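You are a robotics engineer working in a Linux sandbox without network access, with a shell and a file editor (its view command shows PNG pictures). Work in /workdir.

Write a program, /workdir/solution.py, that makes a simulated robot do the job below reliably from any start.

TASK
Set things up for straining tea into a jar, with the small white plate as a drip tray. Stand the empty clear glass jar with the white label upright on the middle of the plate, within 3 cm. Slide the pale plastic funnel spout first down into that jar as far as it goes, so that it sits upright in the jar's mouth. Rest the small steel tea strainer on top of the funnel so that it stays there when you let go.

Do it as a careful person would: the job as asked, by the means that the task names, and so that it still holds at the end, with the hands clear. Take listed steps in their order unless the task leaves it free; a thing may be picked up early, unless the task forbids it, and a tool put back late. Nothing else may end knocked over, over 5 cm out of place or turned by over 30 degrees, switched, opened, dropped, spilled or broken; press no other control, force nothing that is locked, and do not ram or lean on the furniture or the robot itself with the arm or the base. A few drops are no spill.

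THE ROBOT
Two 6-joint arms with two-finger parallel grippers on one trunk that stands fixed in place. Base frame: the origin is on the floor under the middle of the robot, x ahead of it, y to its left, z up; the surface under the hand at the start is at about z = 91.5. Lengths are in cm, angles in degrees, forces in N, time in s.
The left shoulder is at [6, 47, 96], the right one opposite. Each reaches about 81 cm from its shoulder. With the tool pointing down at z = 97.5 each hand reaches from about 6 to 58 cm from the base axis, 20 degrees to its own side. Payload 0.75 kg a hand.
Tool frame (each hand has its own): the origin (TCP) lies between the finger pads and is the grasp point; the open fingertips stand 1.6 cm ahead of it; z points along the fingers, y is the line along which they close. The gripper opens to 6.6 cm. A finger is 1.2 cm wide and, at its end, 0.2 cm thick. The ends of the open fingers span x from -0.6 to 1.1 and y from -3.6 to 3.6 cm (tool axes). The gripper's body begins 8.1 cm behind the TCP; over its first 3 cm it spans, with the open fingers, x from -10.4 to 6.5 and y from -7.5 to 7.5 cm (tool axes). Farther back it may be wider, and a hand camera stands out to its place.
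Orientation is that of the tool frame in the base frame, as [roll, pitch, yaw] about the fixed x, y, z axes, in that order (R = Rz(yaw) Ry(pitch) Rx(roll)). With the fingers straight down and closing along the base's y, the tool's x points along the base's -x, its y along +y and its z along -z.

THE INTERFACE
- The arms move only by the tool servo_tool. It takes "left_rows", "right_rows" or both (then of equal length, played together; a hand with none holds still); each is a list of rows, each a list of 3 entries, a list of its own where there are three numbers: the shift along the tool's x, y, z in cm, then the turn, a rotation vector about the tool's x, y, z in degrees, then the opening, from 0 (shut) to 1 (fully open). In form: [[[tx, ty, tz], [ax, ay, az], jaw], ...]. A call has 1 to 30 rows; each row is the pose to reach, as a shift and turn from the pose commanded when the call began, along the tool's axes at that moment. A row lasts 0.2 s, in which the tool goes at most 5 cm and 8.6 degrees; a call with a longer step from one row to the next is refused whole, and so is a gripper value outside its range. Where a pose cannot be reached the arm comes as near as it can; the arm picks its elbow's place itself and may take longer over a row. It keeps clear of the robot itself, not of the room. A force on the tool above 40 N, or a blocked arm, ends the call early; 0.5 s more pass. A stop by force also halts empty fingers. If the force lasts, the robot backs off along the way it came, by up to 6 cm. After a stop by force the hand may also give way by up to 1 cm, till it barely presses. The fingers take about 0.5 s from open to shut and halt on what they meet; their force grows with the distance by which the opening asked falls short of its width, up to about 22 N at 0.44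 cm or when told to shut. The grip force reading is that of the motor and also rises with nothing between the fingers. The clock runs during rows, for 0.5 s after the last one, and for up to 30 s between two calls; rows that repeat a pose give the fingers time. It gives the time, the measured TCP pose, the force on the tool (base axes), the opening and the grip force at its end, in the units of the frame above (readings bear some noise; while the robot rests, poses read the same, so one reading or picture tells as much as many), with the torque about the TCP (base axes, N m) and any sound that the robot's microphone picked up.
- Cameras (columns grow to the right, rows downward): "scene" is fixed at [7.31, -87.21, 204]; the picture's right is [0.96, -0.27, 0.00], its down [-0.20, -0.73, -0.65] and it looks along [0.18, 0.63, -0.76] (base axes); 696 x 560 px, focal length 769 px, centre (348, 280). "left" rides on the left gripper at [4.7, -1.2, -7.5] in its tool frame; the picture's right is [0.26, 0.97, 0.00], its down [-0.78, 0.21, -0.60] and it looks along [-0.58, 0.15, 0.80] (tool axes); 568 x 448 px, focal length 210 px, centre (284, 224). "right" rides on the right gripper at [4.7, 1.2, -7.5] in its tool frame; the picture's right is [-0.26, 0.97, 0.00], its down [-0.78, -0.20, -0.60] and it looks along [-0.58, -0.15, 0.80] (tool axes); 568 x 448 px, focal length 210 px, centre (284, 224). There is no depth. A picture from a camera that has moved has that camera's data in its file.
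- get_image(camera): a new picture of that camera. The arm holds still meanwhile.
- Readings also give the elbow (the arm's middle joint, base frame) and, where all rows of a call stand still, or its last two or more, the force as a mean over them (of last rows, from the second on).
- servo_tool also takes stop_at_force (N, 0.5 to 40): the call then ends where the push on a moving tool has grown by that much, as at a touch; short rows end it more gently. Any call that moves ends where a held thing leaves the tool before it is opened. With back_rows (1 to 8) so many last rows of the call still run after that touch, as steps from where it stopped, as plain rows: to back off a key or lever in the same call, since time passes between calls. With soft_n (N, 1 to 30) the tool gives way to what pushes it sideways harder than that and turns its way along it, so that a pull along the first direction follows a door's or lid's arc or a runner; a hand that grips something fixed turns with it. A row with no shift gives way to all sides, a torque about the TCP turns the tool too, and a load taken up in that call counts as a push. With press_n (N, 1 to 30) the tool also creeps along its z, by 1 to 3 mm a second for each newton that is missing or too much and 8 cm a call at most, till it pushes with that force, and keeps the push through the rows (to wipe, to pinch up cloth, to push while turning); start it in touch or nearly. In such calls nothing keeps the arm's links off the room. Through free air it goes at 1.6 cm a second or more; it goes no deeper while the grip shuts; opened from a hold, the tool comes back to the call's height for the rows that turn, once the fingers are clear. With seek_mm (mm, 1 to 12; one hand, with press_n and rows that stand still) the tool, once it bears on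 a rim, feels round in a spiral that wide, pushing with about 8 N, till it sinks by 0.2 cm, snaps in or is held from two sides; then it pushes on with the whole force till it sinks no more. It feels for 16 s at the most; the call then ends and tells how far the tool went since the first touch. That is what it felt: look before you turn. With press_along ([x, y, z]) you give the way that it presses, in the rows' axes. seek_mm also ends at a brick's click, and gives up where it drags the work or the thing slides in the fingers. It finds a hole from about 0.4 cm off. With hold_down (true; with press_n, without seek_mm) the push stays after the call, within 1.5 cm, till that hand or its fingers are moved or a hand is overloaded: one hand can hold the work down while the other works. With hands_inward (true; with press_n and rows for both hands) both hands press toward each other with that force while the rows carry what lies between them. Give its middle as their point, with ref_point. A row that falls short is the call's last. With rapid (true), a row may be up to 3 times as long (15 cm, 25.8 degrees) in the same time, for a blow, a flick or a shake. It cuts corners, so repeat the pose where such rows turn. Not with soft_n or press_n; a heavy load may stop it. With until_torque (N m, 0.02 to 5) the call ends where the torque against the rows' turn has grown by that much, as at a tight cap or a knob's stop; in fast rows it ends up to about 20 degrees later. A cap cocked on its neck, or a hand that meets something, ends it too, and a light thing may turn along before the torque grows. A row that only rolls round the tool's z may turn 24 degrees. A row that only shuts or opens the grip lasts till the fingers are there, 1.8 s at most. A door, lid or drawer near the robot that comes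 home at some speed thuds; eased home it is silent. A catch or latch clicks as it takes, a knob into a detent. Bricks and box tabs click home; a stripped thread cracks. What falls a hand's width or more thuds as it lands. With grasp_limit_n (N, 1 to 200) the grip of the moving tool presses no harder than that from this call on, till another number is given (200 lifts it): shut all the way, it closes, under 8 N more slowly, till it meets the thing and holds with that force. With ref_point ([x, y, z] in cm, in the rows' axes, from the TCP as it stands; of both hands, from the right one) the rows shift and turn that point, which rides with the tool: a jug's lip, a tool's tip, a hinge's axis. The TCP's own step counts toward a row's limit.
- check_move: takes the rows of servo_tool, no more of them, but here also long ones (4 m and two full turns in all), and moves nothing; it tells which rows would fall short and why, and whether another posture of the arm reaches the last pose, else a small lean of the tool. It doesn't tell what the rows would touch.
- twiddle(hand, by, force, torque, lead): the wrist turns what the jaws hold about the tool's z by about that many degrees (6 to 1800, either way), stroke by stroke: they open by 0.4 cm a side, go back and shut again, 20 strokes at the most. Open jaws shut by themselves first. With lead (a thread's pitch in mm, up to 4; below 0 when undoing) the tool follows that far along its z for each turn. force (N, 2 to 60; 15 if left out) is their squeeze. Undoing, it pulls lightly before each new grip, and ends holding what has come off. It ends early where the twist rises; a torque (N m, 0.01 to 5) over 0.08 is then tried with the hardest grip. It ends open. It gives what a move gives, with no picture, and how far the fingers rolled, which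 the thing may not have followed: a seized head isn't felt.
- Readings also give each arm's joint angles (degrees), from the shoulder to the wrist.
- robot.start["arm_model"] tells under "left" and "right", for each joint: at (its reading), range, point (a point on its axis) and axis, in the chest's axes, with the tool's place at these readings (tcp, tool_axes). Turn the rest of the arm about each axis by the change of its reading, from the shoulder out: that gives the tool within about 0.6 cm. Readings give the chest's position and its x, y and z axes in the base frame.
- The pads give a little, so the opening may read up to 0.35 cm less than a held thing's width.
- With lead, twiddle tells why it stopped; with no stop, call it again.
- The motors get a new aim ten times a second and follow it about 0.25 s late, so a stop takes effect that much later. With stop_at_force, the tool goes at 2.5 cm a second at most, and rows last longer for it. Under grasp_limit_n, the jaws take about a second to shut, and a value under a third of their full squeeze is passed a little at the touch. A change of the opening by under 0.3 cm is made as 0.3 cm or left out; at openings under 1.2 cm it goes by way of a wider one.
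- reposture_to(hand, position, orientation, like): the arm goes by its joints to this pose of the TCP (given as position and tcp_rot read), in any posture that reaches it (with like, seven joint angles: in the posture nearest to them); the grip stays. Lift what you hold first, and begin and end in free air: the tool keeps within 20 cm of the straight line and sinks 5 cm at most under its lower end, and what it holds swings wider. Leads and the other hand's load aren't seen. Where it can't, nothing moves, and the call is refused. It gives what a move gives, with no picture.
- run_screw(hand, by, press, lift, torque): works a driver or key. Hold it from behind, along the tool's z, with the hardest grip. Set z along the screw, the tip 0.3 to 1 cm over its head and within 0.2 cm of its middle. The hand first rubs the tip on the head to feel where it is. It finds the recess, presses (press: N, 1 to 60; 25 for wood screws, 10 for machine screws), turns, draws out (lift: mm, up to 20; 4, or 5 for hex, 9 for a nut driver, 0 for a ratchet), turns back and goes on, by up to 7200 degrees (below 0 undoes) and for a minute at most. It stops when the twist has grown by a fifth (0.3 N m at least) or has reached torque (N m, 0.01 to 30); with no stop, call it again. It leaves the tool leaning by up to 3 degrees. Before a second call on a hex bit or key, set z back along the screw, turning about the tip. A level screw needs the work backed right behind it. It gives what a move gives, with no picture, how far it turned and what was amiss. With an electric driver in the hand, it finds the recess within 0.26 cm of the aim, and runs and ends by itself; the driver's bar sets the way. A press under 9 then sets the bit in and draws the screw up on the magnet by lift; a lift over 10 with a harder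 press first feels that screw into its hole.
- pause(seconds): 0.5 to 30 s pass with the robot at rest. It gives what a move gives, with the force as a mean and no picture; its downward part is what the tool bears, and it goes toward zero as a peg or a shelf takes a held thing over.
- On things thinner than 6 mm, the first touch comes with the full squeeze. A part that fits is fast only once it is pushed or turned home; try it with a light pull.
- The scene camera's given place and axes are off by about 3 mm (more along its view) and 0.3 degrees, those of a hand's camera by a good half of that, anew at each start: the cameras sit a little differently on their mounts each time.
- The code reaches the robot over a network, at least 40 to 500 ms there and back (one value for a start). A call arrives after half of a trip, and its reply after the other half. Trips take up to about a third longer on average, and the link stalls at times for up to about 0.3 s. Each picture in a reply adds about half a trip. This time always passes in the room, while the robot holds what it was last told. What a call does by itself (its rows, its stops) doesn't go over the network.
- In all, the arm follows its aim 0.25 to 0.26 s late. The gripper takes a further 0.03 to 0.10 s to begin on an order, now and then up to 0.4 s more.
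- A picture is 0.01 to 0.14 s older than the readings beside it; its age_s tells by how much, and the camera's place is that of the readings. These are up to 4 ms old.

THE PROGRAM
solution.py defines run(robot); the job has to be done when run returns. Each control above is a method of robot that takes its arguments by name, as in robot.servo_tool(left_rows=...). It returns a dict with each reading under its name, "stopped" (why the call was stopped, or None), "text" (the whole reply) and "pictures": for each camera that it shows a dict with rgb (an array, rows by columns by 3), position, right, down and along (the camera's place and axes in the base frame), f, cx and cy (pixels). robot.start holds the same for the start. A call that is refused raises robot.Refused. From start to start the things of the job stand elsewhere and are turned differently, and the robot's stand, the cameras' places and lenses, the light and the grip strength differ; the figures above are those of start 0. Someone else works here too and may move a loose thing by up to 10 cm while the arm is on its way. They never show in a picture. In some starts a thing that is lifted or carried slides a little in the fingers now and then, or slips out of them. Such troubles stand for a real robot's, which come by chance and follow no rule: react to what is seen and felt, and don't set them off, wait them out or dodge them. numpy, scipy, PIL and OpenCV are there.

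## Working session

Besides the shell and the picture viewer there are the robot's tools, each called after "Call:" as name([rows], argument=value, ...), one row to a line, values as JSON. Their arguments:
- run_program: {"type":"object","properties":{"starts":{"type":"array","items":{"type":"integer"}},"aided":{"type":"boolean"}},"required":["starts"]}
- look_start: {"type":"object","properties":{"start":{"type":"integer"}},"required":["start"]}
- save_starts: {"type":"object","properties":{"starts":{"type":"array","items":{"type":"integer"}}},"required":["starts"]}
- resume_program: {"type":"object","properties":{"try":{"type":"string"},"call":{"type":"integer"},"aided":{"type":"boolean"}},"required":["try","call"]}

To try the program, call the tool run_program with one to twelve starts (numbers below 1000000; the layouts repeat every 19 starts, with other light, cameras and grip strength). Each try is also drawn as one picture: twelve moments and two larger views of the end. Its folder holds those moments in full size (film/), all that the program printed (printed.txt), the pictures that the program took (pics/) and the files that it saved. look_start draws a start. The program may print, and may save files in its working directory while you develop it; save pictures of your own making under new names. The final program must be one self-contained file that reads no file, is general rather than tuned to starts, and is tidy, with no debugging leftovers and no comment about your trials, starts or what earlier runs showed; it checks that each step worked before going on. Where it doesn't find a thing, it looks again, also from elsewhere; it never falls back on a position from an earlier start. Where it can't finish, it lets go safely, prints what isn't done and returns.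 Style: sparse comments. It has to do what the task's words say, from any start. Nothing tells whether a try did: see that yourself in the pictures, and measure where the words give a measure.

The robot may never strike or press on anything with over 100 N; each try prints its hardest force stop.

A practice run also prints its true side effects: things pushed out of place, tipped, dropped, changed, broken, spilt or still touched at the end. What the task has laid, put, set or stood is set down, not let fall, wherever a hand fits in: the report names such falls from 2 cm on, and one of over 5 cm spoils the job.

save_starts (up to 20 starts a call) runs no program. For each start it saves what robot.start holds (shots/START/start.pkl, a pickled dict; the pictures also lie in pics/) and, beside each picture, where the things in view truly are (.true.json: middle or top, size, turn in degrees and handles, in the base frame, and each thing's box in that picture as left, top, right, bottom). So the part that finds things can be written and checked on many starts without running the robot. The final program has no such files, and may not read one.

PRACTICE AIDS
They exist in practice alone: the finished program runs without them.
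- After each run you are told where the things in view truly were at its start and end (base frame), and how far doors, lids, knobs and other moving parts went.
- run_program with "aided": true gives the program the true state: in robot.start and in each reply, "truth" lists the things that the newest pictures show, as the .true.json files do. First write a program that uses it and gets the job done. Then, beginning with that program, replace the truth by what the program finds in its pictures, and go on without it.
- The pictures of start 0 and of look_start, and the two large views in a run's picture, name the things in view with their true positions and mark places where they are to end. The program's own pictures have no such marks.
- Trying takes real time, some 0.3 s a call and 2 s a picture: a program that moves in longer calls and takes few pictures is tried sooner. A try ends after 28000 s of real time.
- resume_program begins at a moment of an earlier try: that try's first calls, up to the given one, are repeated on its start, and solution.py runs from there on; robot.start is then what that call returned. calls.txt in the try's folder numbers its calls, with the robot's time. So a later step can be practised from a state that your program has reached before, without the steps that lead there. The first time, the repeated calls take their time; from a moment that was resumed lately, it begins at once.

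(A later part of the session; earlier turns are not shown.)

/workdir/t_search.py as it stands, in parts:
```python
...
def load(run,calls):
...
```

```bash
cd /workdir; cat t_b.py; python3 t_b.py runs/01[2-8]* 2>&1 | cut -c1-200 | tail -60
```

```text
import pickle, glob, numpy as np
np.set_printoptions(precision=2,suppress=True,linewidth=200)
for f in sorted(glob.glob('runs/*/log.pkl')):
    L=pickle.load(open(f,'rb')); T={}; prev=None; hist=[]
    for i,(n,k,r) in enumerate(L):
        for t in r.get('truth',[]):
            if 'centre' in t: T[t['name']]=t
        if 'left_opening' in r:
            if prev is not None and 1.2<prev[0]<2 and r['left_opening']>3 and 'tea strainer' in prev[1] and prev[1]['tea strainer']['centre'][2]>104: hist=[prev[1]]
            prev=r['left_opening'],dict(T)
    if hist:
        def d(T):
            s,fu,j=T['tea strainer'],T['funnel'],T['glass jar']; a=np.radians(s['yaw']); h=np.array([np.cos(a),np.sin(a)])
            c=np.array(s['centre'][:2])+4.88*h-j['centre'][:2]
            return f"fwd {c@h:.2f} side {c@[-h[1],h[0]]:.2f} z {s['centre'][2]} stilt {s['tilt']} ftilt {fu['tilt']} fz {fu['centre'][2]} rel {(s['yaw']-j['yaw']+45)%90-45}"
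        print(f[5:-8],d(hist[0]),'->',d(T))
008_start0 fwd 0.35 side 0.08 z 106.4 stilt 12 ftilt 2 fz 99.6 rel -39.0 -> fwd 0.26 side 0.05 z 106.3 stilt 11 ftilt 3 fz 99.6 rel -39.0
009_start1 fwd 20.96 side -1.04 z 105.8 stilt 25 ftilt 77 fz 94.1 rel 42.0 -> fwd 19.36 side 0.43 z 94.4 stilt 78 ftilt 76 fz 94.0 rel 5.0
009_start2 fwd 1.36 side -0.10 z 106.8 stilt 15 ftilt 4 fz 99.6 rel -5.0 -> fwd 0.05 side -0.36 z 105.9 stilt 6 ftilt 8 fz 99.6 rel -4.0
009_start3 fwd 0.97 side 0.29 z 106.5 stilt 13 ftilt 1 fz 99.6 rel 32.0 -> fwd 0.90 side 0.36 z 106.4 stilt 12 ftilt 2 fz 99.6 rel 32.0
009_start4 fwd 0.96 side 0.02 z 107.1 stilt 19 ftilt 4 fz 99.6 rel 24.0 -> fwd 0.75 side 0.21 z 106.5 stilt 13 ftilt 1 fz 99.6 rel 26.0
009_start5 fwd 1.08 side -0.03 z 106.6 stilt 15 ftilt 2 fz 99.6 rel -32.0 -> fwd 1.08 side -0.03 z 106.6 stilt 15 ftilt 1 fz 99.6 rel -32.0
009_start6 fwd 0.89 side -0.20 z 106.4 stilt 12 ftilt 4 fz 99.6 rel 3.0 -> fwd 0.89 side -0.20 z 106.4 stilt 12 ftilt 4 fz 99.6 rel 3.0
009_start7 fwd -42.16 side 2.27 z 106.8 stilt 17 ftilt 72 fz 2.6 rel 12.0 -> fwd -29.89 side -33.44 z 2.4 stilt 3 ftilt 72 fz 2.6 rel -24.0
009_start8 fwd 0.92 side 0.13 z 106.4 stilt 13 ftilt 2 fz 99.6 rel -45.0 -> fwd 0.82 side 0.15 z 106.4 stilt 12 ftilt 2 fz 99.6 rel -44.0
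009_start9 fwd 0.82 side 0.08 z 106.2 stilt 8 ftilt 6 fz 99.6 rel -9.0 -> fwd 0.72 side 0.10 z 106.1 stilt 7 ftilt 7 fz 99.6 rel -9.0
011_start1 fwd 0.48 side 0.04 z 107.0 stilt 17 ftilt 1 fz 99.6 rel 21.0 -> fwd 0.14 side -0.20 z 106.1 stilt 9 ftilt 7 fz 99.6 rel 21.0
012_start0 fwd 1.31 side 0.28 z 107.3 stilt 18 ftilt 3 fz 99.6 rel 1.0 -> fwd 0.85 side 0.17 z 106.5 stilt 13 ftilt 1 fz 99.6 rel 2.0
012_start11 fwd 1.18 side -0.24 z 107.0 stilt 16 ftilt 2 fz 99.6 rel -2.0 -> fwd 0.88 side -0.06 z 106.5 stilt 14 ftilt 1 fz 99.6 rel -1.0
012_start2 fwd 0.77 side -0.36 z 106.7 stilt 16 ftilt 4 fz 99.6 rel -1.0 -> fwd 0.87 side -0.31 z 106.7 stilt 16 ftilt 4 fz 99.6 rel 0.0
013_start13 fwd 0.99 side -0.01 z 106.9 stilt 18 ftilt 3 fz 99.6 rel -31.0 -> fwd 0.90 side 0.17 z 106.7 stilt 16 ftilt 2 fz 99.6 rel -29.0
013_start14 fwd 0.77 side -0.10 z 106.6 stilt 14 ftilt 4 fz 99.6 rel -11.0 -> fwd 0.74 side -0.05 z 106.5 stilt 14 ftilt 4 fz 99.6 rel -9.0
013_start5 fwd 1.19 side -0.10 z 107.0 stilt 17 ftilt 2 fz 99.6 rel -2.0 -> fwd 0.90 side -0.04 z 106.4 stilt 13 ftilt 2 fz 99.6 rel -2.0
013_start6 fwd 1.18 side 0.00 z 106.8 stilt 16 ftilt 1 fz 99.6 rel -5.0 -> fwd 0.67 side 0.07 z 106.5 stilt 13 ftilt 1 fz 99.6 rel -5.0
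013_start8 fwd 1.13 side -0.01 z 106.7 stilt 15 ftilt 2 fz 99.6 rel 39.0 -> fwd 0.93 side 0.02 z 106.6 stilt 15 ftilt 2 fz 99.6 rel 39.0
013_start9 fwd 0.88 side -0.10 z 106.7 stilt 16 ftilt 2 fz 99.6 rel 7.0 -> fwd 0.78 side -0.10 z 106.5 stilt 14 ftilt 1 fz 99.6 rel 7.0
014_start10 fwd 1.13 side -0.18 z 106.7 stilt 16 ftilt 2 fz 99.6 rel 20.0 -> fwd 0.98 side -0.05 z 106.5 stilt 14 ftilt 1 fz 99.6 rel 20.0
014_start12 fwd 0.92 side -0.01 z 107.2 stilt 19 ftilt 2 fz 99.6 rel -2.0 -> fwd 0.80 side -0.02 z 106.4 stilt 12 ftilt 2 fz 99.6 rel -1.0
014_start15 fwd 1.12 side 0.03 z 106.7 stilt 16 ftilt 2 fz 99.6 rel 25.0 -> fwd 0.60 side 0.19 z 106.3 stilt 10 ftilt 4 fz 99.6 rel 25.0
014_start3 fwd 1.02 side 0.08 z 106.4 stilt 12 ftilt 2 fz 99.6 rel 34.0 -> fwd 0.93 side 0.12 z 106.4 stilt 11 ftilt 3 fz 99.6 rel 35.0
014_start4 fwd 0.76 side 0.01 z 106.8 stilt 17 ftilt 3 fz 99.6 rel -38.0 -> fwd 0.62 side 0.02 z 106.7 stilt 15 ftilt 2 fz 99.6 rel -38.0
014_start7 fwd 1.13 side -0.12 z 106.8 stilt 18 ftilt 4 fz 99.6 rel 1.0 -> fwd 0.77 side -0.08 z 106.4 stilt 11 ftilt 2 fz 99.6 rel 1.0
015_start17 fwd 1.21 side -0.31 z 107.2 stilt 15 ftilt 3 fz 99.6 rel -17.0 -> fwd 0.64 side -0.22 z 106.2 stilt 9 ftilt 5 fz 99.6 rel -13.0
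015_start18 fwd 0.91 side -0.06 z 106.6 stilt 14 ftilt 0 fz 99.6 rel 11.0 -> fwd 0.76 side 0.07 z 106.3 stilt 11 ftilt 3 fz 99.6 rel 11.0
015_start20 fwd 0.80 side -0.02 z 106.9 stilt 18 ftilt 4 fz 99.6 rel 12.0 -> fwd 0.80 side -0.09 z 106.8 stilt 18 ftilt 4 fz 99.6 rel 11.0
015_start21 fwd 0.94 side 0.09 z 106.5 stilt 14 ftilt 0 fz 99.6 rel 1.0 -> fwd 0.92 side -0.01 z 106.4 stilt 13 ftilt 1 fz 99.6 rel 1.0
015_start29 fwd 0.91 side -0.30 z 106.7 stilt 17 ftilt 3 fz 99.6 rel -10.0 -> fwd 0.91 side -0.30 z 106.7 stilt 17 ftilt 3 fz 99.6 rel -10.0
016_start22 fwd 1.02 side 0.15 z 106.7 stilt 16 ftilt 2 fz 99.6 rel 25.0 -> fwd 1.02 side 0.15 z 106.7 stilt 16 ftilt 2 fz 99.6 rel 25.0
016_start23 fwd 1.27 side -0.23 z 106.8 stilt 13 ftilt 5 fz 99.6 rel -12.0 -> fwd 0.97 side -0.28 z 106.7 stilt 17 ftilt 4 fz 99.6 rel -12.0
016_start24 fwd 1.32 side 0.11 z 107.0 stilt 21 ftilt 7 fz 99.7 rel 27.0 -> fwd 1.04 side 0.09 z 106.6 stilt 16 ftilt 2 fz 99.6 rel 27.0
016_start25 fwd 0.98 side -0.30 z 106.8 stilt 17 ftilt 2 fz 99.6 rel 8.0 -> fwd 0.92 side -0.26 z 106.7 stilt 16 ftilt 2 fz 99.6 rel 10.0
016_start26 fwd 0.59 side -0.08 z 106.7 stilt 16 ftilt 2 fz 99.6 rel -25.0 -> fwd 0.35 side -0.16 z 105.8 stilt 5 ftilt 9 fz 99.7 rel -24.0
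016_start27 fwd 1.24 side -0.06 z 106.8 stilt 16 ftilt 4 fz 99.6 rel -30.0 -> fwd 1.02 side -0.08 z 106.7 stilt 16 ftilt 2 fz 99.6 rel -30.0
016_start35 fwd 0.85 side 0.05 z 106.8 stilt 18 ftilt 4 fz 99.6 rel 41.0 -> fwd 0.61 side 0.19 z 106.5 stilt 13 ftilt 2 fz 99.6 rel 40.0
017_start1000 fwd 1.57 side -0.05 z 107.2 stilt 16 ftilt 7 fz 99.7 rel 38.0 -> fwd 0.86 side 0.17 z 106.6 stilt 15 ftilt 3 fz 99.6 rel 39.0
017_start2400 fwd 1.13 side 0.12 z 106.7 stilt 15 ftilt 2 fz 99.6 rel 12.0 -> fwd 0.92 side 0.06 z 106.6 stilt 14 ftilt 1 fz 99.6 rel 12.0
017_start2601 fwd 1.34 side -0.22 z 106.8 stilt 14 ftilt 0 fz 99.6 rel -40.0 -> fwd 0.37 side -0.30 z 106.2 stilt 10 ftilt 5 fz 99.6 rel -37.0
017_start3303 fwd 1.23 side -0.10 z 106.7 stilt 14 ftilt 2 fz 99.6 rel -31.0 -> fwd 0.80 side -0.05 z 106.5 stilt 14 ftilt 3 fz 99.6 rel -32.0
017_start4605 fwd -3.62 side -1.50 z 111.1 stilt 1 ftilt 1 fz 99.6 rel 25.0 -> fwd 3.65 side 8.68 z 2.4 stilt 3 ftilt 11 fz 99.8 rel -35.0
018_start1001 fwd 1.55 side -0.08 z 107.4 stilt 16 ftilt 4 fz 99.6 rel 39.0 -> fwd 0.64 side -0.15 z 106.2 stilt 11 ftilt 7 fz 99.6 rel 40.0
018_start28 fwd 1.38 side -0.36 z 107.1 stilt 15 ftilt 2 fz 99.6 rel 43.0 -> fwd -0.36 side -0.16 z 105.6 stilt 7 ftilt 12 fz 99.8 rel 19.0
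018_start30 fwd 1.10 side 0.03 z 107.1 stilt 19 ftilt 4 fz 99.6 rel 25.0 -> fwd 0.82 side 0.07 z 106.5 stilt 13 ftilt 1 fz 99.6 rel 26.0
018_start31 fwd 1.12 side 0.03 z 107.0 stilt 18 ftilt 2 fz 99.6 rel 30.0 -> fwd 0.85 side 0.09 z 106.5 stilt 12 ftilt 1 fz 99.6 rel 32.0
018_start32 fwd 1.45 side -0.27 z 107.0 stilt 16 ftilt 6 fz 99.7 rel -40.0 -> fwd 0.83 side -0.28 z 106.6 stilt 15 ftilt 2 fz 99.6 rel -42.0
018_start3604 fwd 1.26 side -0.10 z 106.5 stilt 11 ftilt 3 fz 99.7 rel -40.0 -> fwd -0.04 side -0.44 z 106.0 stilt 8 ftilt 6 fz 99.6 rel -40.0
018_start4605 fwd 1.14 side -0.41 z 106.9 stilt 15 ftilt 3 fz 99.6 rel -28.0 -> fwd 0.69 side -0.32 z 106.4 stilt 12 ftilt 2 fz 99.6 rel -26.0
```

```bash
cd /workdir; cat > t_b2.py <<'E'
import pickle, glob, numpy as np, re, sys, os
np.set_printoptions(precision=2,suppress=True,linewidth=200)
def num(s): return np.array([float(x) for x in s.split()])
rows=[]
for run in sys.argv[1:]:
    if not os.path.exists(run+'/log.pkl'): continue
    L=pickle.load(open(run+'/log.pkl','rb'))
    def T(i):
        o={}
        for n,k,r in L[:i+1]:
            for t in r.get('truth',[]):
                if 'centre' in t: o[t['name']]=t
        return o
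    hold=False
    for line in open(run+'/log.txt'):
        if (q:=re.match(r'  in_hand True .* strainer \[(.*?)\] yaw (\S+) up \[(.*?)\] ask \d+ \| d \[(.*?)\]',line)): yaw=np.radians(float(q[2])); ds=num(q[4]); hold=True
        if (q:=re.match(r'  follow True .* funnel \[(.*?)\] yaw (\S+) up \[(.*?)\] ask \d+ \| d \[(.*?)\]',line)):
            up=np.radians(num(q[3])); df=num(q[4])+np.r_[up*3.4,0]
        if (q:=re.match(r'go (\d+) .*err \[(.*?)\]',line)): err=num(q[2]); last=int(q[1])
        if line.startswith('GRIP') and hold and ' 0.7 ' in line:
            hold=False; t=T(last); e=T(last+2); h=np.array([np.cos(yaw),np.sin(yaw),0])
            def fw(t):
                s=t['tea strainer']; a=np.radians(s['yaw']); g=np.array([np.cos(a),np.sin(a)]); return (np.array(s['centre'][:2])+4.88*g-t['glass jar']['centre'][:2])@g, s['centre'][2], s['tilt'], t['funnel']['tilt']
            a,b=fw(t),fw(e)
            if a[1]>108 or a[1]<105: continue
            jar=np.array(t['glass jar']['centre']); fu=np.array(t['funnel']['centre'])
            print(f"{run[5:]:14s} arm f {err@h:5.2f} z {err[2]:5.2f} | perc f {(df-ds)@h:5.2f} z {(df-ds)[2]:5.2f} | true f {a[0]:.2f} z {a[1]} st {a[2]} ft {a[3]} -> f {b[0]:.2f} z {b[1]} st {b[2]} ft {b[3]}")
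            rows.append([err@h,err[2],(df-ds)@h,(df-ds)[2],*a])
rows=np.array(rows); print(rows.mean(0),rows.std(0))
E
python3 t_b2.py runs/01[5-7]*; python3 t_b2.py runs/018*
```

```text
015_start17    arm f -0.17 z  0.52 | perc f  0.48 z  0.04 | true f 1.21 z 107.2 st 15 ft 3 -> f 0.64 z 106.2 st 9 ft 5
015_start18    arm f  0.00 z -0.05 | perc f  0.16 z -0.08 | true f 0.91 z 106.6 st 14 ft 0 -> f 0.76 z 106.3 st 11 ft 3
015_start20    arm f -0.01 z  0.17 | perc f -0.04 z  0.10 | true f 0.80 z 106.9 st 18 ft 4 -> f 0.80 z 106.8 st 18 ft 4
015_start21    arm f -0.20 z -0.75 | perc f  0.27 z  0.48 | true f 0.94 z 106.5 st 14 ft 0 -> f 0.92 z 106.4 st 13 ft 1
015_start29    arm f -0.00 z  0.10 | perc f  0.26 z  0.16 | true f 0.91 z 106.7 st 17 ft 3 -> f 0.91 z 106.7 st 17 ft 3
016_start22    arm f  0.09 z  0.18 | perc f  0.12 z -0.14 | true f 1.02 z 106.7 st 16 ft 2 -> f 1.02 z 106.7 st 16 ft 2
016_start23    arm f -0.10 z  0.04 | perc f  0.51 z -0.07 | true f 1.27 z 106.8 st 13 ft 5 -> f 0.97 z 106.7 st 17 ft 4
016_start24    arm f -0.02 z  0.15 | perc f  0.49 z  0.38 | true f 1.32 z 107.0 st 21 ft 7 -> f 1.04 z 106.6 st 16 ft 2
016_start25    arm f  0.01 z  0.10 | perc f  0.17 z  0.14 | true f 0.98 z 106.8 st 17 ft 2 -> f 0.92 z 106.7 st 16 ft 2
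016_start26    arm f -0.08 z  0.00 | perc f  0.15 z  0.29 | true f 0.59 z 106.7 st 16 ft 2 -> f 0.35 z 105.8 st 5 ft 9
016_start27    arm f -0.03 z  0.13 | perc f  0.46 z  0.14 | true f 1.24 z 106.8 st 16 ft 4 -> f 1.02 z 106.7 st 16 ft 2
016_start35    arm f -0.00 z  0.17 | perc f -0.16 z  0.14 | true f 0.85 z 106.8 st 18 ft 4 -> f 0.61 z 106.5 st 13 ft 2
017_start1000  arm f  0.15 z -0.09 | perc f  0.05 z  0.75 | true f 0.55 z 107.6 st 22 ft 2 -> f 0.02 z 106.0 st 7 ft 7
017_start1000  arm f  0.12 z -0.49 | perc f  0.07 z  0.44 | true f 1.43 z 106.7 st 12 ft 4 -> f -0.44 z 105.9 st 10 ft 9
017_start1000  arm f -0.00 z  0.17 | perc f  0.01 z  0.39 | true f 1.57 z 107.2 st 16 ft 7 -> f 0.86 z 106.6 st 15 ft 3
017_start2400  arm f -0.08 z  0.17 | perc f  0.21 z  0.04 | true f 1.13 z 106.7 st 15 ft 2 -> f 0.92 z 106.6 st 14 ft 1
017_start2601  arm f  0.12 z -0.24 | perc f  0.46 z  0.18 | true f 1.34 z 106.8 st 14 ft 0 -> f 0.37 z 106.2 st 10 ft 5
017_start3303  arm f -0.15 z  0.04 | perc f  0.43 z -0.14 | true f 1.23 z 106.7 st 14 ft 2 -> f 0.80 z 106.5 st 14 ft 3
[ -0.02   0.02   0.23   0.18   1.07 106.84  16.     2.94] [0.1  0.27 0.2  0.23 0.27 0.25 2.52 2.01]
018_start1001  arm f -0.08 z -0.04 | perc f  0.06 z  0.08 | true f 0.29 z 106.9 st 16 ft 3 -> f -0.47 z 105.6 st 7 ft 12
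018_start1001  arm f -0.02 z  0.06 | perc f -0.49 z  0.38 | true f 1.35 z 107.1 st 16 ft 5 -> f -0.31 z 105.7 st 8 ft 11
018_start1001  arm f  0.05 z  0.13 | perc f -0.16 z  0.57 | true f 1.55 z 107.4 st 16 ft 4 -> f 0.64 z 106.2 st 11 ft 7
018_start28    arm f  0.14 z  0.16 | perc f  0.03 z  0.45 | true f 1.38 z 107.1 st 15 ft 2 -> f 0.09 z 105.8 st 5 ft 10
018_start30    arm f -0.24 z  0.09 | perc f  0.58 z  0.59 | true f 1.10 z 107.1 st 19 ft 4 -> f 0.82 z 106.5 st 13 ft 1
018_start31    arm f -0.08 z -0.02 | perc f  0.28 z  0.32 | true f 1.12 z 107.0 st 18 ft 2 -> f 0.85 z 106.5 st 12 ft 1
018_start32    arm f -0.00 z  0.10 | perc f  0.45 z  0.36 | true f 1.45 z 107.0 st 16 ft 6 -> f 0.83 z 106.6 st 15 ft 2
018_start3604  arm f -0.06 z  0.35 | perc f -0.00 z  0.43 | true f 1.31 z 107.3 st 16 ft 6 -> f -0.30 z 105.7 st 4 ft 10
018_start3604  arm f  0.06 z -0.56 | perc f  0.06 z  0.24 | true f 1.26 z 106.5 st 11 ft 3 -> f -0.04 z 106.0 st 8 ft 6
018_start4605  arm f  0.03 z  0.25 | perc f  0.38 z  0.06 | true f 1.14 z 106.9 st 15 ft 3 -> f 0.69 z 106.4 st 12 ft 2
[ -0.02   0.05   0.12   0.35   1.2  107.03  15.8    3.8 ] [0.1  0.23 0.3  0.17 0.33 0.23 1.99 1.4 ]
```

```bash
cd /workdir && cat mk.sh && wc -l src/*.py && cat src/a_geom.py src/b_arm.py
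```

```text
#!/bin/bash
# mk.sh dev|drop|final
cd /workdir
P="a_geom b_arm c_view d_shape e_things f_job"
case $1 in final) ;; dev) P="$P x_rec x_log";; drop) P="$P x_rec x_log x_drop";; esac
python3 build.py $P
python3 -c "import solution"; wc -l solution.py
   80 src/a_geom.py
  145 src/b_arm.py
  150 src/c_view.py
  163 src/d_shape.py
  172 src/e_things.py
  441 src/f_job.py
  139 src/x_aided.py
  173 src/x_aided2.py
   31 src/x_collect.py
   27 src/x_drop.py
   33 src/x_head.py
   28 src/x_jt.py
   58 src/x_log.py
   29 src/x_rec.py
 1669 total
from contextlib import suppress
from itertools import product

import cv2
import numpy as np
from scipy.optimize import least_squares
from scipy.spatial.transform import Rotation

UP = np.array([0.0, 0.0, 1.0])


def unit(v):
    return np.asarray(v, float) / np.linalg.norm(v)


def turn(vec):
    return cv2.Rodrigues(np.radians(np.asarray(vec, float)))[0]


def turn_of(rot):
    return Rotation.from_matrix(rot).as_rotvec(degrees=True)


def heading(deg):
    return np.array([np.cos(np.radians(deg)), np.sin(np.radians(deg)), 0.0])


def bearing(v):
    return np.degrees(np.arctan2(v[1], v[0]))


def wrap(deg, period=360):
    return (deg + period / 2) % period - period / 2


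def swing(a, b):
    """Smallest rotation vector that takes direction a to b."""
    axis = np.cross(a, b)
    size = np.linalg.norm(axis)
    return axis / max(size, 1e-9) * np.degrees(np.arctan2(size, np.dot(a, b)))


def pose(place=(0, 0, 0), rot=np.eye(3)):
    out = np.eye(4)
    out[:3, :3], out[:3, 3] = rot, place
    return out


def inverse(frame):
    return pose(-frame[:3, :3].T @ frame[:3, 3], frame[:3, :3].T)


def apply(frame, points):
    return np.asarray(points, float) @ frame[:3, :3].T + frame[:3, 3]


def shifted(frame, by):
    return pose(frame[:3, 3] + by, frame[:3, :3])


def backed(tool, by):
    return shifted(tool, -by * tool[:3, 2])


def tilt(frame):
    return np.linalg.norm(swing(frame[:3, 2], UP))


def apart(frame, other):
    """Distance between two poses, seen from above."""
    return np.linalg.norm((frame - other)[:2, 3])


def alike(frame, other, within):
    return np.abs((frame - other) * [15, 15, 15, 1]).max() < within


def tool_rot(towards, lean=0.0, spin=0.0):
    """Fingers down, then leaning towards a bearing, then spun about themselves."""
    return turn([0, 0, towards]) @ turn([0, 180 - lean, 0]) @ turn([0, 0, spin])


class Arm:
    """One arm. Poses are true ones: the error of its readings, found by its camera, is allowed for."""

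    FRICTION_LAG = np.array([0.15, 0.75, 0.55, 0.1, 0.25, 0.1])
    ERROR = np.array([3, 3, 3, 0.6, 0.6, 0.6])
    BODY = [(0, 0, -11.5, 4), (0, 0, -17, 4), (0, 5, -10.5, 2.8), (0, -5, -10.5, 2.8), (5, 0, -10, 3), (-5, 0, -11.5, 3), (-10, 0, -12, 3.2)]

    def __init__(self, robot, side):
        self.robot, self.side = robot, side
        model = robot.start["arm_model"][side]
        points = np.array(model["point"])
        self.shoulder = points[1] + robot.start["chest position"]
        self.upper = np.linalg.norm(points[3] - points[1])
        self.fore = np.linalg.norm(points[5] - points[3])
        self.hand = np.linalg.norm(model["tcp"] - points[5])
        self.jaw, self.error, self.lag, self.checked = 1.0, np.zeros(6), np.zeros(6), np.eye(4)
        self.take(robot.start)

    def take(self, reply):
        rot = Rotation.from_euler("xyz", reply[self.side + "_tcp_rot"], degrees=True)
        self.read = pose(reply[self.side + "_position"], rot.as_matrix())
        self.base, self.reply = self.read, reply
        self.sense(reply)

    def sense(self, reply):
        self.opening = reply[self.side + "_opening"]

    @property
    def tool(self):
        return nudged(self.read, self.error, self.read[:3, 3])

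    @property
    def doubt(self):
        """How far the error may have changed since the camera last found it."""
        step = inverse(self.checked) @ self.read
        return self.ERROR * min(1, 0.15 + np.linalg.norm(step[:3, 3]) / 40 + np.linalg.norm(turn_of(step[:3, :3])) / 130)

    def as_read(self, tool):
        return nudged(tool, -self.error, tool[:3, 3])

    def to_wrist(self, tool):
        return tool[:3, 3] - self.hand * tool[:3, 2] - self.shoulder

    def joints(self, tool):
        to_wrist = self.to_wrist(tool)
        span = min(np.linalg.norm(to_wrist), self.upper + self.fore - 0.01)
        rise = np.degrees(np.arctan2(np.hypot(*to_wrist[:2]), to_wrist[2]))
        upper = rise - np.degrees(np.arccos((span ** 2 + self.upper ** 2 - self.fore ** 2) / (2 * span * self.upper)))
        fore = rise + np.degrees(np.arccos((span ** 2 + self.fore ** 2 - self.upper ** 2) / (2 * span * self.fore)))
        local = turn([0, -fore, 0]) @ turn([0, 0, -bearing(to_wrist)]) @ tool[:3, :3]
        bend = np.degrees(np.arccos(np.clip(local[2, 2], -1, 1)))
        return np.array([bearing(to_wrist), upper, fore - upper, bearing(local[:, 2]), bend, bearing(local[2] * [-1, 1, 0])])

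    def links(self, joints):
        """The elbow's and the wrist's place, and the tool's pose."""
        rot = turn(UP * joints[0]) @ turn([0, joints[1], 0])
        elbow = self.shoulder + self.upper * rot[:, 2]
        rot = rot @ turn([0, joints[2], 0])
        wrist = elbow + self.fore * rot[:, 2]
        rot = rot @ turn(UP * joints[3]) @ turn([0, joints[4], 0]) @ turn(UP * joints[5])
        return elbow, wrist, pose(wrist + self.hand * rot[:, 2], rot)

    def balls(self, tool):
        """Balls that fill the hand at this pose, the fingertips first: place and radius."""
        half = 3.3 * self.jaw
        fingers = [(0, side * (half + out), z, radius) for out, z, radius in ((0.1, 1.1, 0.5), (0.9, -1.7, 1.2), (2, -5.5, 2.4)) for side in (1, -1)]
        local = np.array(fingers + self.BODY)
        return np.c_[apply(tool, local[:, :3]), local[:, 3]]

    def bulk(self):
        """Balls that fill the whole arm as it stands."""
        elbow, wrist, _ = self.links(self.joints(self.read))
        along = np.vstack([np.linspace(self.shoulder, elbow, 8), np.linspace(elbow, wrist, 8)])
        return np.vstack([self.balls(self.tool), np.c_[along, np.full(len(along), 4.0)]])

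    def slack(self, tool):
        """How far a pose is from the nearest limit, roughly in cm; below zero it is out of reach."""
        tool = self.as_read(tool)
        _, _, elbow, roll, bend, spin = self.joints(tool)
        spare = self.upper + self.fore - 0.8 - np.linalg.norm(self.to_wrist(tool))
        return min(spare, min(135 - elbow, 124 - bend, bend - 18, 171 - abs(spin), 120 - abs(roll)) / 4)

    def short_of(self, tool, back):
        """A pose behind this one, leaning towards the shoulder as far as the wrist needs."""
        axis = heading(bearing(self.to_wrist(tool)) - 90)
        options = [backed(pose(tool[:3, 3], turn(axis * lean) @ tool[:3, :3]), back) for lean in range(0, 30, 3)]
        return max(options, key=lambda option: min(self.slack(option), 1.2))

    def between(self, start, goal, speed):
        """Poses along a straight line, turning about the vertical the way that the wrist allows."""
        change = goal[:3, :3] @ start[:3, :3].T
        tip = swing(change.T @ UP, UP)
        yaw = turn_of(change @ turn(tip).T)[2]
        shift = goal[:3, 3] - start[:3, 3]
        options = []
        for angle in (yaw, yaw - np.copysign(360, yaw)):
            count = int(max(np.linalg.norm(shift) / speed, (abs(angle) + np.linalg.norm(tip)) / min(3 * speed, 6))) + 1
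            path = [pose(start[:3, 3] + shift * t, turn(UP * angle * t) @ turn(tip * t) @ start[:3, :3])
                    for t in np.arange(1, count + 1) / count]
            jump = np.abs(np.diff([self.joints(self.as_read(p))[5] for p in [start] + path])).max()
            if jump < 90:
                return path
            options.append((jump, path))
        return min(options, key=lambda option: option[0])[1]

    def play(self, path, touching=False, **options):
        """Follows the poses, leading each joint by what friction holds it back."""
        begin = last = self.joints(self.base)
        base, lag, aims = self.base, self.lag, []
        for tool in self.between(nudged(base, self.error, base[:3, 3]), path[0], 4.6) + path[1:]:
            tool = self.as_read(tool)
            now = self.joints(tool)
            lag = np.clip(lag + np.clip(3 * wrap(now - last), -0.8, 0.8), -self.FRICTION_LAG, self.FRICTION_LAG)
            aims.append(self.links(now + lag - self.lag)[2] @ inverse(self.links(now)[2]) @ tool)
            last = now
        for first in range(0, len(aims), 30):
            steps = [inverse(base) @ aim for aim in aims[first:first + 30]]
            rows = [[s[:3, 3].tolist(), turn_of(s[:3, :3]).tolist(), float(self.jaw)] for s in steps]
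            self.take(self.robot.servo_tool(**{self.side + "_rows": rows}, **options))
            if self.reply["stopped"] or "out of reach" in self.reply["text"]:
                self.lag = np.zeros(6)
                return False
            base = base @ steps[-1]
        if touching:
            self.base = tool
        end = self.joints(self.base)
        stuck = np.abs(wrap(end - begin)) < 0.3
        self.lag = np.clip(lag + stuck * wrap(last - end), -self.FRICTION_LAG, self.FRICTION_LAG)
        return True

    def go(self, *goals, speed=3.0, within=None, **options):
        path, last = [], self.tool
        for goal in goals:
            path += self.between(last, goal, speed)
            last = goal
        done, before = self.play(path + [last], **options), np.inf
        while done and within and within < (miss := np.linalg.norm((self.tool - last)[:3, 3])) < 0.8 * before:
            done, before = self.play(self.between(self.tool, last, min(speed, 1.0)) + [last], **options), miss
        return done

    def grip(self, jaw, **options):
        self.jaw = jaw
        return self.play([self.tool] * 3, **options)
```

```bash
cd /workdir && cat src/c_view.py src/d_shape.py
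```

```text
COUNTER = 91.0
# Outlines of the fingers in the left hand's picture, shut and open, for a focal length of 210 px.
FINGERS = np.array([
    [[[-99, 180], [140, 183], [205, 188], [288, 170], [252, 320], [230, 460], [-99, 460]],
     [[660, 300], [470, 256], [385, 243], [288, 177], [282, 370], [298, 460], [660, 460]]],
    [[[-99, 152], [60, 160], [130, 160], [219, 157], [125, 350], [35, 460], [-99, 460]],
     [[660, 280], [560, 274], [460, 258], [345, 189], [382, 395], [428, 460], [660, 460]]]]) - [284, 224]


class View:
    """A picture with its camera's pose."""

    def __init__(self, picture, pivot=None, change=np.zeros(6)):
        self.rgb = np.asarray(picture["rgb"])
        axes = np.array([picture["right"], picture["down"], picture["along"]]).T
        self.read = pose(picture["position"], Rotation.from_matrix(axes).as_matrix())
        self.pivot = self.read[:3, 3] if pivot is None else pivot
        self.correct(change)
        self.f, self.centre = picture["f"], np.array([picture["cx"], picture["cy"]]) - 0.5
        self.log = np.log(self.rgb.astype(np.float32) + 6)
        self.grey = self.log.mean(axis=2)
        self.free, self.maps, self.sure = np.ones(self.grey.shape, np.float32), {}, True

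    def correct(self, change):
        self.change, self.frame = change, nudged(self.read, change, self.pivot)

    def hide_fingers(self, side, opening):
        outlines = FINGERS[0] + (FINGERS[1] - FINGERS[0]) * opening / 6.6
        outlines = list((outlines * [1 if side == "left" else -1, 1] * self.f / 210 + self.centre).astype(np.int32))
        for outline in outlines:
            cv2.fillPoly(self.free, [outline], 0)
        cv2.polylines(self.free, outlines, True, 0, 14)

    def hide_balls(self, balls):
        depths = (balls[:, :3] - self.frame[:3, 3]) @ self.frame[:3, 2]
        for pixel, radius, depth in zip(self.pixels(balls[:, :3]), balls[:, 3], depths):
            if depth > 2 * radius:
                cv2.circle(self.free, (int(pixel[0]), int(pixel[1])), int(radius * self.f / depth), 0, -1)

    def pixels(self, points):
        local = (points - self.frame[:3, 3]) @ self.frame[:3, :3]
        return local[..., :2] / np.maximum(local[..., 2:], 0.05) * self.f + self.centre

    def ground(self, pixels, change):
        """Where the pixels would lie on the counter with this correction of the pose."""
        frame = nudged(self.read, change, self.pivot)
        rays = np.c_[(pixels - self.centre) / self.f, np.ones(len(pixels))] @ frame[:3, :3].T
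        return frame[:3, 3] + rays * (frame[2, 3] - COUNTER) / np.maximum(-rays[:, 2:], 0.05)

    def edges(self, colour, level):
        """Per pixel: the doubled direction of any edge, and the direction in which the colour grows."""
        if (colour, level) not in self.maps:
            self.maps = dict(list(self.maps.items())[-2:])
            sigma = 0.7 * 2 ** (level / 2)
            gx, gy = slopes(self.log, 0.8)
            lines = np.dstack([(gx * gx - gy * gy).mean(axis=2), (2 * gx * gy).mean(axis=2)])
            lines *= (self.free / ((gx * gx + gy * gy).mean(axis=2) + 0.02 ** 2))[..., None]
            steps = np.dstack(slopes(self.log @ np.float32(colour), 1.0)) * self.free[..., None]
            steps = blur(steps / np.sqrt(1 + (steps ** 2).sum(axis=2, keepdims=True)), sigma) * 2.5 * np.hypot(sigma, 1)
            steps /= np.sqrt(0.5 + (steps ** 2).sum(axis=2, keepdims=True))
            self.maps[colour, level] = np.dstack([blur(lines, sigma) * (1 + (sigma / 1.6) ** 2) ** 0.4, steps, self.free]).astype(np.float32)
        return self.maps[colour, level]

    def plan(self, image, corner, size, step, height=COUNTER):
        """The image as seen from straight above on a level plane: columns along x, rows along y."""
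        rot, place = self.frame[:3, :3], self.frame[:3, 3]
        grid = np.array([[step, 0, corner[0]], [0, step, corner[1]], [0, 0, height]]) - np.outer(place, UP)
        lens = np.array([[self.f, 0, self.centre[0]], [0, self.f, self.centre[1]], [0, 0, 1]])
        warp = lens @ rot.T @ grid
        out = cv2.warpPerspective(image, warp, size, flags=cv2.INTER_LINEAR | cv2.WARP_INVERSE_MAP)
        out[np.add.outer(np.arange(size[1]) * warp[2, 1], np.arange(size[0]) * warp[2, 0]) + warp[2, 2] < 1] = 0
        return out


def blur(image, sigma):
    return cv2.GaussianBlur(image, (0, 0), sigma)


def slopes(image, sigma):
    soft = blur(image, sigma)
    return cv2.Scharr(soft, -1, 1, 0) / 32, cv2.Scharr(soft, -1, 0, 1) / 32


MAP_CORNER, MAP_STEP, MAP_SIZE = np.array([10.0, -60.0]), 0.16, (440, 780)


def grain(view):
    """The fine pattern of the counter from above, and where it was seen."""
    fine = view.plan(view.grey, MAP_CORNER - MAP_STEP / 4, tuple(2 * n for n in MAP_SIZE), MAP_STEP / 2)
    flat = cv2.resize(fine, MAP_SIZE, interpolation=cv2.INTER_AREA)
    detail = blur(flat, 0.9) - blur(flat, 3.5)
    return detail / np.sqrt(blur(detail ** 2, 5) + 2e-5), view.plan(view.free, MAP_CORNER, MAP_SIZE, MAP_STEP) > 0.99


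def match_grain(view, reference, reach, half=14, least=0.4):
    """Pairs of a pixel in the view and the point of the counter that it shows."""
    pattern, seen = grain(view)
    seen = cv2.erode(seen.astype(np.uint8), np.ones((2 * half + 1, 2 * half + 1), np.uint8))
    edge, pairs = half + reach, []
    for row in range(edge, MAP_SIZE[1] - edge, 12):
        for col in range(edge, MAP_SIZE[0] - edge, 12):
            point = np.r_[MAP_CORNER + MAP_STEP * np.array([col, row]), COUNTER]
            ray = view.frame[:3, 3] - point
            if not seen[row, col] or ray @ ray / ray[2] > 110:
                continue
            fit = cv2.matchTemplate(reference[row - edge:row + edge + 1, col - edge:col + edge + 1],
                                    pattern[row - half:row + half + 1, col - half:col + half + 1], cv2.TM_CCOEFF_NORMED)
            _, top, _, (i, j) = cv2.minMaxLoc(fit)
            if top < least or min(i, j) == 0 or max(i, j) == 2 * reach:
                continue
            sides = np.array([[fit[j, i - 1], fit[j, i + 1]], [fit[j - 1, i], fit[j + 1, i]]])
            bow = 2 * top - sides.sum(axis=1)
            if bow.min() > 0.02:
                offset = np.array([i, j]) - reach + (sides[:, 1] - sides[:, 0]) / (2 * bow)
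                pairs.append(np.r_[point, point + np.r_[offset * MAP_STEP, 0]])
    pairs = np.array(pairs).reshape(-1, 6)
    return view.pixels(pairs[:, :3]), pairs[:, 3:]


def nudged(frame, change, about):
    """The frame turned about a point by change[:3] and shifted by change[3:]."""
    rot = turn(change[:3])
    return pose(about + rot @ (frame[:3, 3] - about) + change[3:], rot @ frame[:3, :3])


def locate_camera(view, reference, doubt):
    """Corrects a hand view's pose by the counter's pattern. Gives the number of matches that agree."""
    prior = view.change
    for reach, slack in ((34, 0.6), (8, 0.3), (4, 0.2)):
        pixels, points = match_grain(view, reference, reach)
        if len(points) < 6:
            return 0

        def misses(change):
            return (view.ground(pixels, change) - points)[:, :2]

        now = misses(prior)
        slope = np.stack([(misses(prior + d) - now) / 0.01 for d in np.eye(6) * 0.01], axis=2)
        picks = np.random.default_rng(0).integers(len(points), size=(300, 3))
        rows = slope[picks].reshape(-1, 6, 6) / (slack / 3)
        normal = rows.transpose(0, 2, 1) @ rows + np.diag(doubt ** -2)
        steps = np.linalg.solve(normal, -rows.transpose(0, 2, 1) @ now[picks].reshape(-1, 6, 1) / (slack / 3))[..., 0]
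        gaps = np.linalg.norm(now + np.einsum("nij,kj->kni", slope, steps), axis=2)
        best = np.argmax(np.clip(1 - (gaps / slack) ** 2, 0, 1).sum(axis=1) - 0.1 * ((steps / doubt) ** 2).sum(axis=1))
        good = gaps[best] < slack
        view.correct(least_squares(lambda c: np.r_[misses(c)[good].ravel() / slack, (c - prior) / doubt],
                                   prior + steps[best], loss="soft_l1", f_scale=0.7).x)
    return int(good.sum())


def rounded(angle, power):
    """Points of a unit circle (power 2) or rounded square, and their outward normals."""
    way = np.stack([np.cos(angle), np.sin(angle)], axis=-1)
    normal = np.sign(way) * np.abs(way) ** (power - 1)
    return way / ((np.abs(way) ** power).sum(axis=-1, keepdims=True)) ** (1 / power), normal / np.linalg.norm(normal, axis=-1, keepdims=True)


class Shape:
    """What a thing shows in a picture: the outline and creases of a turned body, and wires.

    The profile lists radius, height and the strength of the crease there, from the foot up.
    The colour weighs the logarithms of red, green and blue so that the thing stands out by about 1.
    """

    def __init__(self, profile, colour, chance, power=2.0, wires=(), spacing=0.9, clear=False, length=0, core=None):
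        profile = np.array(profile, float)
        self.colour, self.chance, self.power, self.clear = colour, chance, float(power), clear
        self.core = core
        self.middle = UP * np.average(profile[:, 1], weights=profile[:, 0] ** 4)
        runs = np.diff(np.vstack([[0, profile[0, 1]], profile[:, :2], [0, profile[-1, 1]]]), axis=0)
        rings, sides = [], []
        for (radius, z, crease), below, above in zip(profile, runs, runs[1:]):
            count = int(2 * np.pi * radius / spacing)
            for point, out in zip(*rounded((np.arange(count) + z) * 2 * np.pi / max(count, 1), power)):
                rings.append([*point * radius, z, -out[1], out[0], 0, *out * below[1], -below[0], *out * above[1], -above[0], crease])
        for start, run in zip(profile[:-1, :2], runs[1:-1]):
            count = int(np.linalg.norm(run) / spacing + 0.5)
            sides += [[*(start + run * (k + 0.5) / count), run[0] / run[1], side] for k in range(count) for side in (1, -1)]
        for wire in wires:
            for start, run in zip(wire, np.diff(wire, axis=0)):
                count = int(np.linalg.norm(run) / spacing) + 1
                rings += [[*(start + run * (k + 0.5) / count), *run, 0, 0, 0, 0, 0, 0, -1] for k in range(count)]
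        self.ends = np.array([[0, 0, profile[0, 1], 1], [-length, 0, profile[-1, 1], 1]])
        self.rings, self.sides = np.float32(rings), np.float32(sides).reshape(-1, 4)

    def gap(self, frames, other):
        """How far the thing's two ends lie apart between poses."""
        return np.linalg.norm((frames - other)[..., :3, :] @ self.ends.T, axis=-2).max(axis=-1)

    def curves(self, eyes, stride=1):
        """For each place of the eye: points, tangents, their weights as lines, and as borders of the colour."""
        rings, sides = self.rings[::stride], self.sides[::stride]
        points, crease = rings[:, :3], rings[:, 12]
        below, above = (np.float32(eyes @ n.T > (n * points).sum(axis=1)) for n in (rings[:, 6:9], rings[:, 9:12]))
        line = np.maximum(np.abs(above - below), np.abs(crease) * (self.clear | (crease < 0) | (above + below > 0)))
        radius, z, slope, side = sides.T
        grazing = (radius + slope * (eyes[:, 2:] - z)) / np.hypot(eyes[:, :1], eyes[:, 1:2])
        angle = np.arctan2(eyes[:, 1:2], eyes[:, :1]) + side * np.arccos(np.clip(grazing, -1, 1))
        across = rounded(angle, self.power / (self.power - 1))[0]
        across = np.sign(across) * np.abs(across) ** (1 / (self.power - 1))
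        ones, there = np.ones_like(angle), np.float32(np.abs(grazing) < 1)
        fixed = np.broadcast_to(rings[:, :6], (len(eyes), len(rings), 6))
        moving = np.dstack([across * radius[:, None], z * ones, across * slope[:, None], ones])
        both = np.concatenate([fixed, moving], axis=1)
        return both[..., :3], both[..., 3:], np.hstack([line, there]), np.hstack([above - below, there * side])

    def support(self, view, frames, sigma, stride=1):
        """How well the view bears out each pose: 0 for chance, about 1 for a clear and whole outline."""
        local = np.float32(inverse(view.frame) @ frames)
        back, origin = local[:, :3, :3].transpose(0, 2, 1), local[:, :3, 3]
        points, tangents, line, border = self.curves(-(back @ origin[..., None])[..., 0], stride)
        x, y, z = np.moveaxis(points @ back + origin[:, None], 2, 0)
        tx, ty, tz = np.moveaxis(tangents @ back, 2, 0)
        nx, ny = ty * z - y * tz, x * tz - tx * z
        size = np.hypot(nx, ny) + 1e-6
        nx, ny = nx / size, ny / size
        scale = np.float32(view.f) / np.maximum(z, 1e-3)
        distance = np.median(np.linalg.norm(self.middle @ back + origin, axis=1))
        level = int(np.clip(np.round(2 * np.log2(sigma * view.f / distance / 0.7)), 0, 8))
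        u, v = np.float32(view.centre)[:, None, None] + [x * scale, y * scale]
        seen = cv2.remap(view.edges(self.colour, level), u, v, cv2.INTER_LINEAR) * (z > 1)[..., None]
        lines = line * (seen[..., 0] * (nx * nx - ny * ny) + seen[..., 1] * 2 * nx * ny)
        borders = border * (seen[..., 2] * nx + seen[..., 3] * ny)
        return (lines + borders - self.chance * line * seen[..., 4]).sum(axis=1) / (line.sum(axis=1) + 1e-6)

    def score(self, views, frames, sigma, stride=1):
        parts = np.array_split(frames, len(frames) // 1000 + 1)
        return np.concatenate([sum(self.support(view, part, sigma, stride) for view in views) for part in parts])


class Cone(Shape):
    """An open cone. Where the eye looks in through its mouth, the outside is hidden and its wire, the throat, shows."""

    def curves(self, eyes, stride=1):
        points, tangents, line, border = super().curves(eyes, stride)
        first_side, depth, eyes = len(self.rings[::stride]), -points[..., 2:], eyes[:, None]
        at_mouth = points + (eyes - points) * depth / np.maximum(depth + eyes[..., 2:], 1e-3)
        inside = (np.linalg.norm(at_mouth[..., :2], axis=2) < self.rings[:, 0].max() - 0.1) & (eyes[..., 2] > 0) & (depth[..., 0] > 0)
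        throat = np.r_[self.rings[::stride, 12] < 0, np.zeros(line.shape[1] - first_side, bool)] & (depth[0, :, 0] > 0)
        shown = (inside == throat) & (line > 0)
        line[:, first_side:] = 1
        return np.where(shown[..., None], points, eyes), tangents, line, border


def hoop(radius, height, power=2.0):
    return np.c_[radius * rounded(np.linspace(0, 2 * np.pi, 17), power)[0], np.full(17, height)]


def mirrored(wire):
    wire = np.array(wire, float)
    return np.vstack([wire, wire[::-1][1:] * [1, -1, 1]])


PLATE = Shape([(9.95, 2.05, -1)], (0.5, 0.5, 0.5), 0.45, spacing=0.7)
JAR = Shape([(3.9, 0, 0.2), (4.15, 0.45, 0), (4.1, 8.9, 0.5), (3.7, 10.1, 0), (3.45, 11.45, 0.7)], (-7.0, 10.0, -7.0), 0.35, power=3.3, clear=True,
            wires=[hoop(3.17, 10.6, 3.3)], spacing=1.0)
FUNNEL = Cone([(0.35, -13.6, 0), (0.85, -7, 0), (4.55, -1, 0), (4.78, -0.35, 0.7), (4.7, 0, -1)], (-6.0, 0.0, 6.0), 0.4,
              wires=[hoop(0.72, -7)[::2]], spacing=0.6)
STRAINER = Shape([(1.5, -3.55, 0), (2.75, -2.2, 0), (3.35, 0, -1)], (0.0, 0.0, 0.0), 0.3, spacing=0.5, length=14, core=Shape([(3.35, 0, -1)], (0.0, 0.0, 0.0), 0.3, spacing=0.3),
                 wires=[mirrored([(-3.2, 0.95, -0.1), (-5, 0.62, -0.1), (-13.4, 0.8, -0.1), (-14, 0.55, -0.1), (-14.1, 0, -0.1)]),
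                        mirrored([(3.25, 0.8, -0.1), (4.5, 0.6, -0.1), (4.75, 0, -0.1)])])


def spread(frames, changes, about):
    """Poses turned about a point of the thing by changes[:, :3] and shifted by changes[:, 3:]."""
    rots = Rotation.from_rotvec(changes[:, :3], degrees=True).as_matrix()
    out = np.array(np.broadcast_to(frames, (len(changes), 4, 4)))
    pivot = out[:, :3, :3] @ about + out[:, :3, 3]
    out[:, :3, :3] = rots @ out[:, :3, :3]
    out[:, :3, 3] = pivot + changes[:, 3:] - out[:, :3, :3] @ about
    return out


def refine(shape, views, frame, freedom, sigmas=(0.4, 0.25, 0.15, 0.08, 0.04), about=None, hold=0.0, count=240):
    """Best pose near the given one. Freedom gives the likely size of each turn and shift."""
    about = shape.middle if about is None else np.array(about, float)
    rng, freedom = np.random.default_rng(0), np.array(freedom, float)
    mean, cover = np.zeros(6), np.eye(6)
    for sigma in np.repeat(sigmas, 3):
        tries = rng.multivariate_normal(mean, cover, count) * (freedom > 0)
        scores = shape.score(views, spread(frame, tries * freedom, about), sigma) - hold * (tries ** 2).sum(axis=1)
        best = tries[np.argsort(-scores)[:count // 10]]
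        cover = 0.25 * cover + 0.9 * (best - mean).T @ (best - mean) / len(best)
        mean = best.mean(axis=0)
    found = spread(frame, mean[None] * freedom, about)
    return found[0], shape.score(views, found, 0.1)[0]


def scatter(rest, headings, near, reach):
    """The resting pose all over the counter within reach of a place, turned to each heading."""
    places = np.mgrid[22:62:0.7, -42:48:0.7].reshape(2, -1).T
    places = places[np.linalg.norm(places - near[:2], axis=1) < reach]
    frames = np.tile([pose(rot=turn(UP * angle)) @ rest for angle in headings], (len(places), 1, 1, 1))
    frames[:, :, :2, 3] += places[:, None]
    return frames.reshape(-1, 4, 4)


def peaks(shape, views, frames, freedom, count=5):
    """The few most likely poses near any of the given ones, with their scores."""
    rng = np.random.default_rng(0)
    frames = np.repeat(frames[np.argsort(-(shape.core or shape).score(views, frames, 0.3, 3))[:300]], 16, axis=0)
    changes = rng.normal(size=(len(frames), 6)) * freedom
    if shape.core:
        frames, changes = np.tile(frames, (4, 1, 1)), np.tile(changes, (4, 1))
        changes[:, 2] = rng.uniform(-25, 25, len(frames))
    tries = spread(frames, changes, shape.middle)
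    frames, found = tries[np.argsort(-shape.score(views, tries, 0.2, 2))], []
    while len(frames) and len(found) < count:
        found.append(refine(shape, views, frames[0], freedom, sigmas=(0.2, 0.1, 0.05), count=150))
        frames = frames[shape.gap(frames, frames[0]) > 2]
    return found
```

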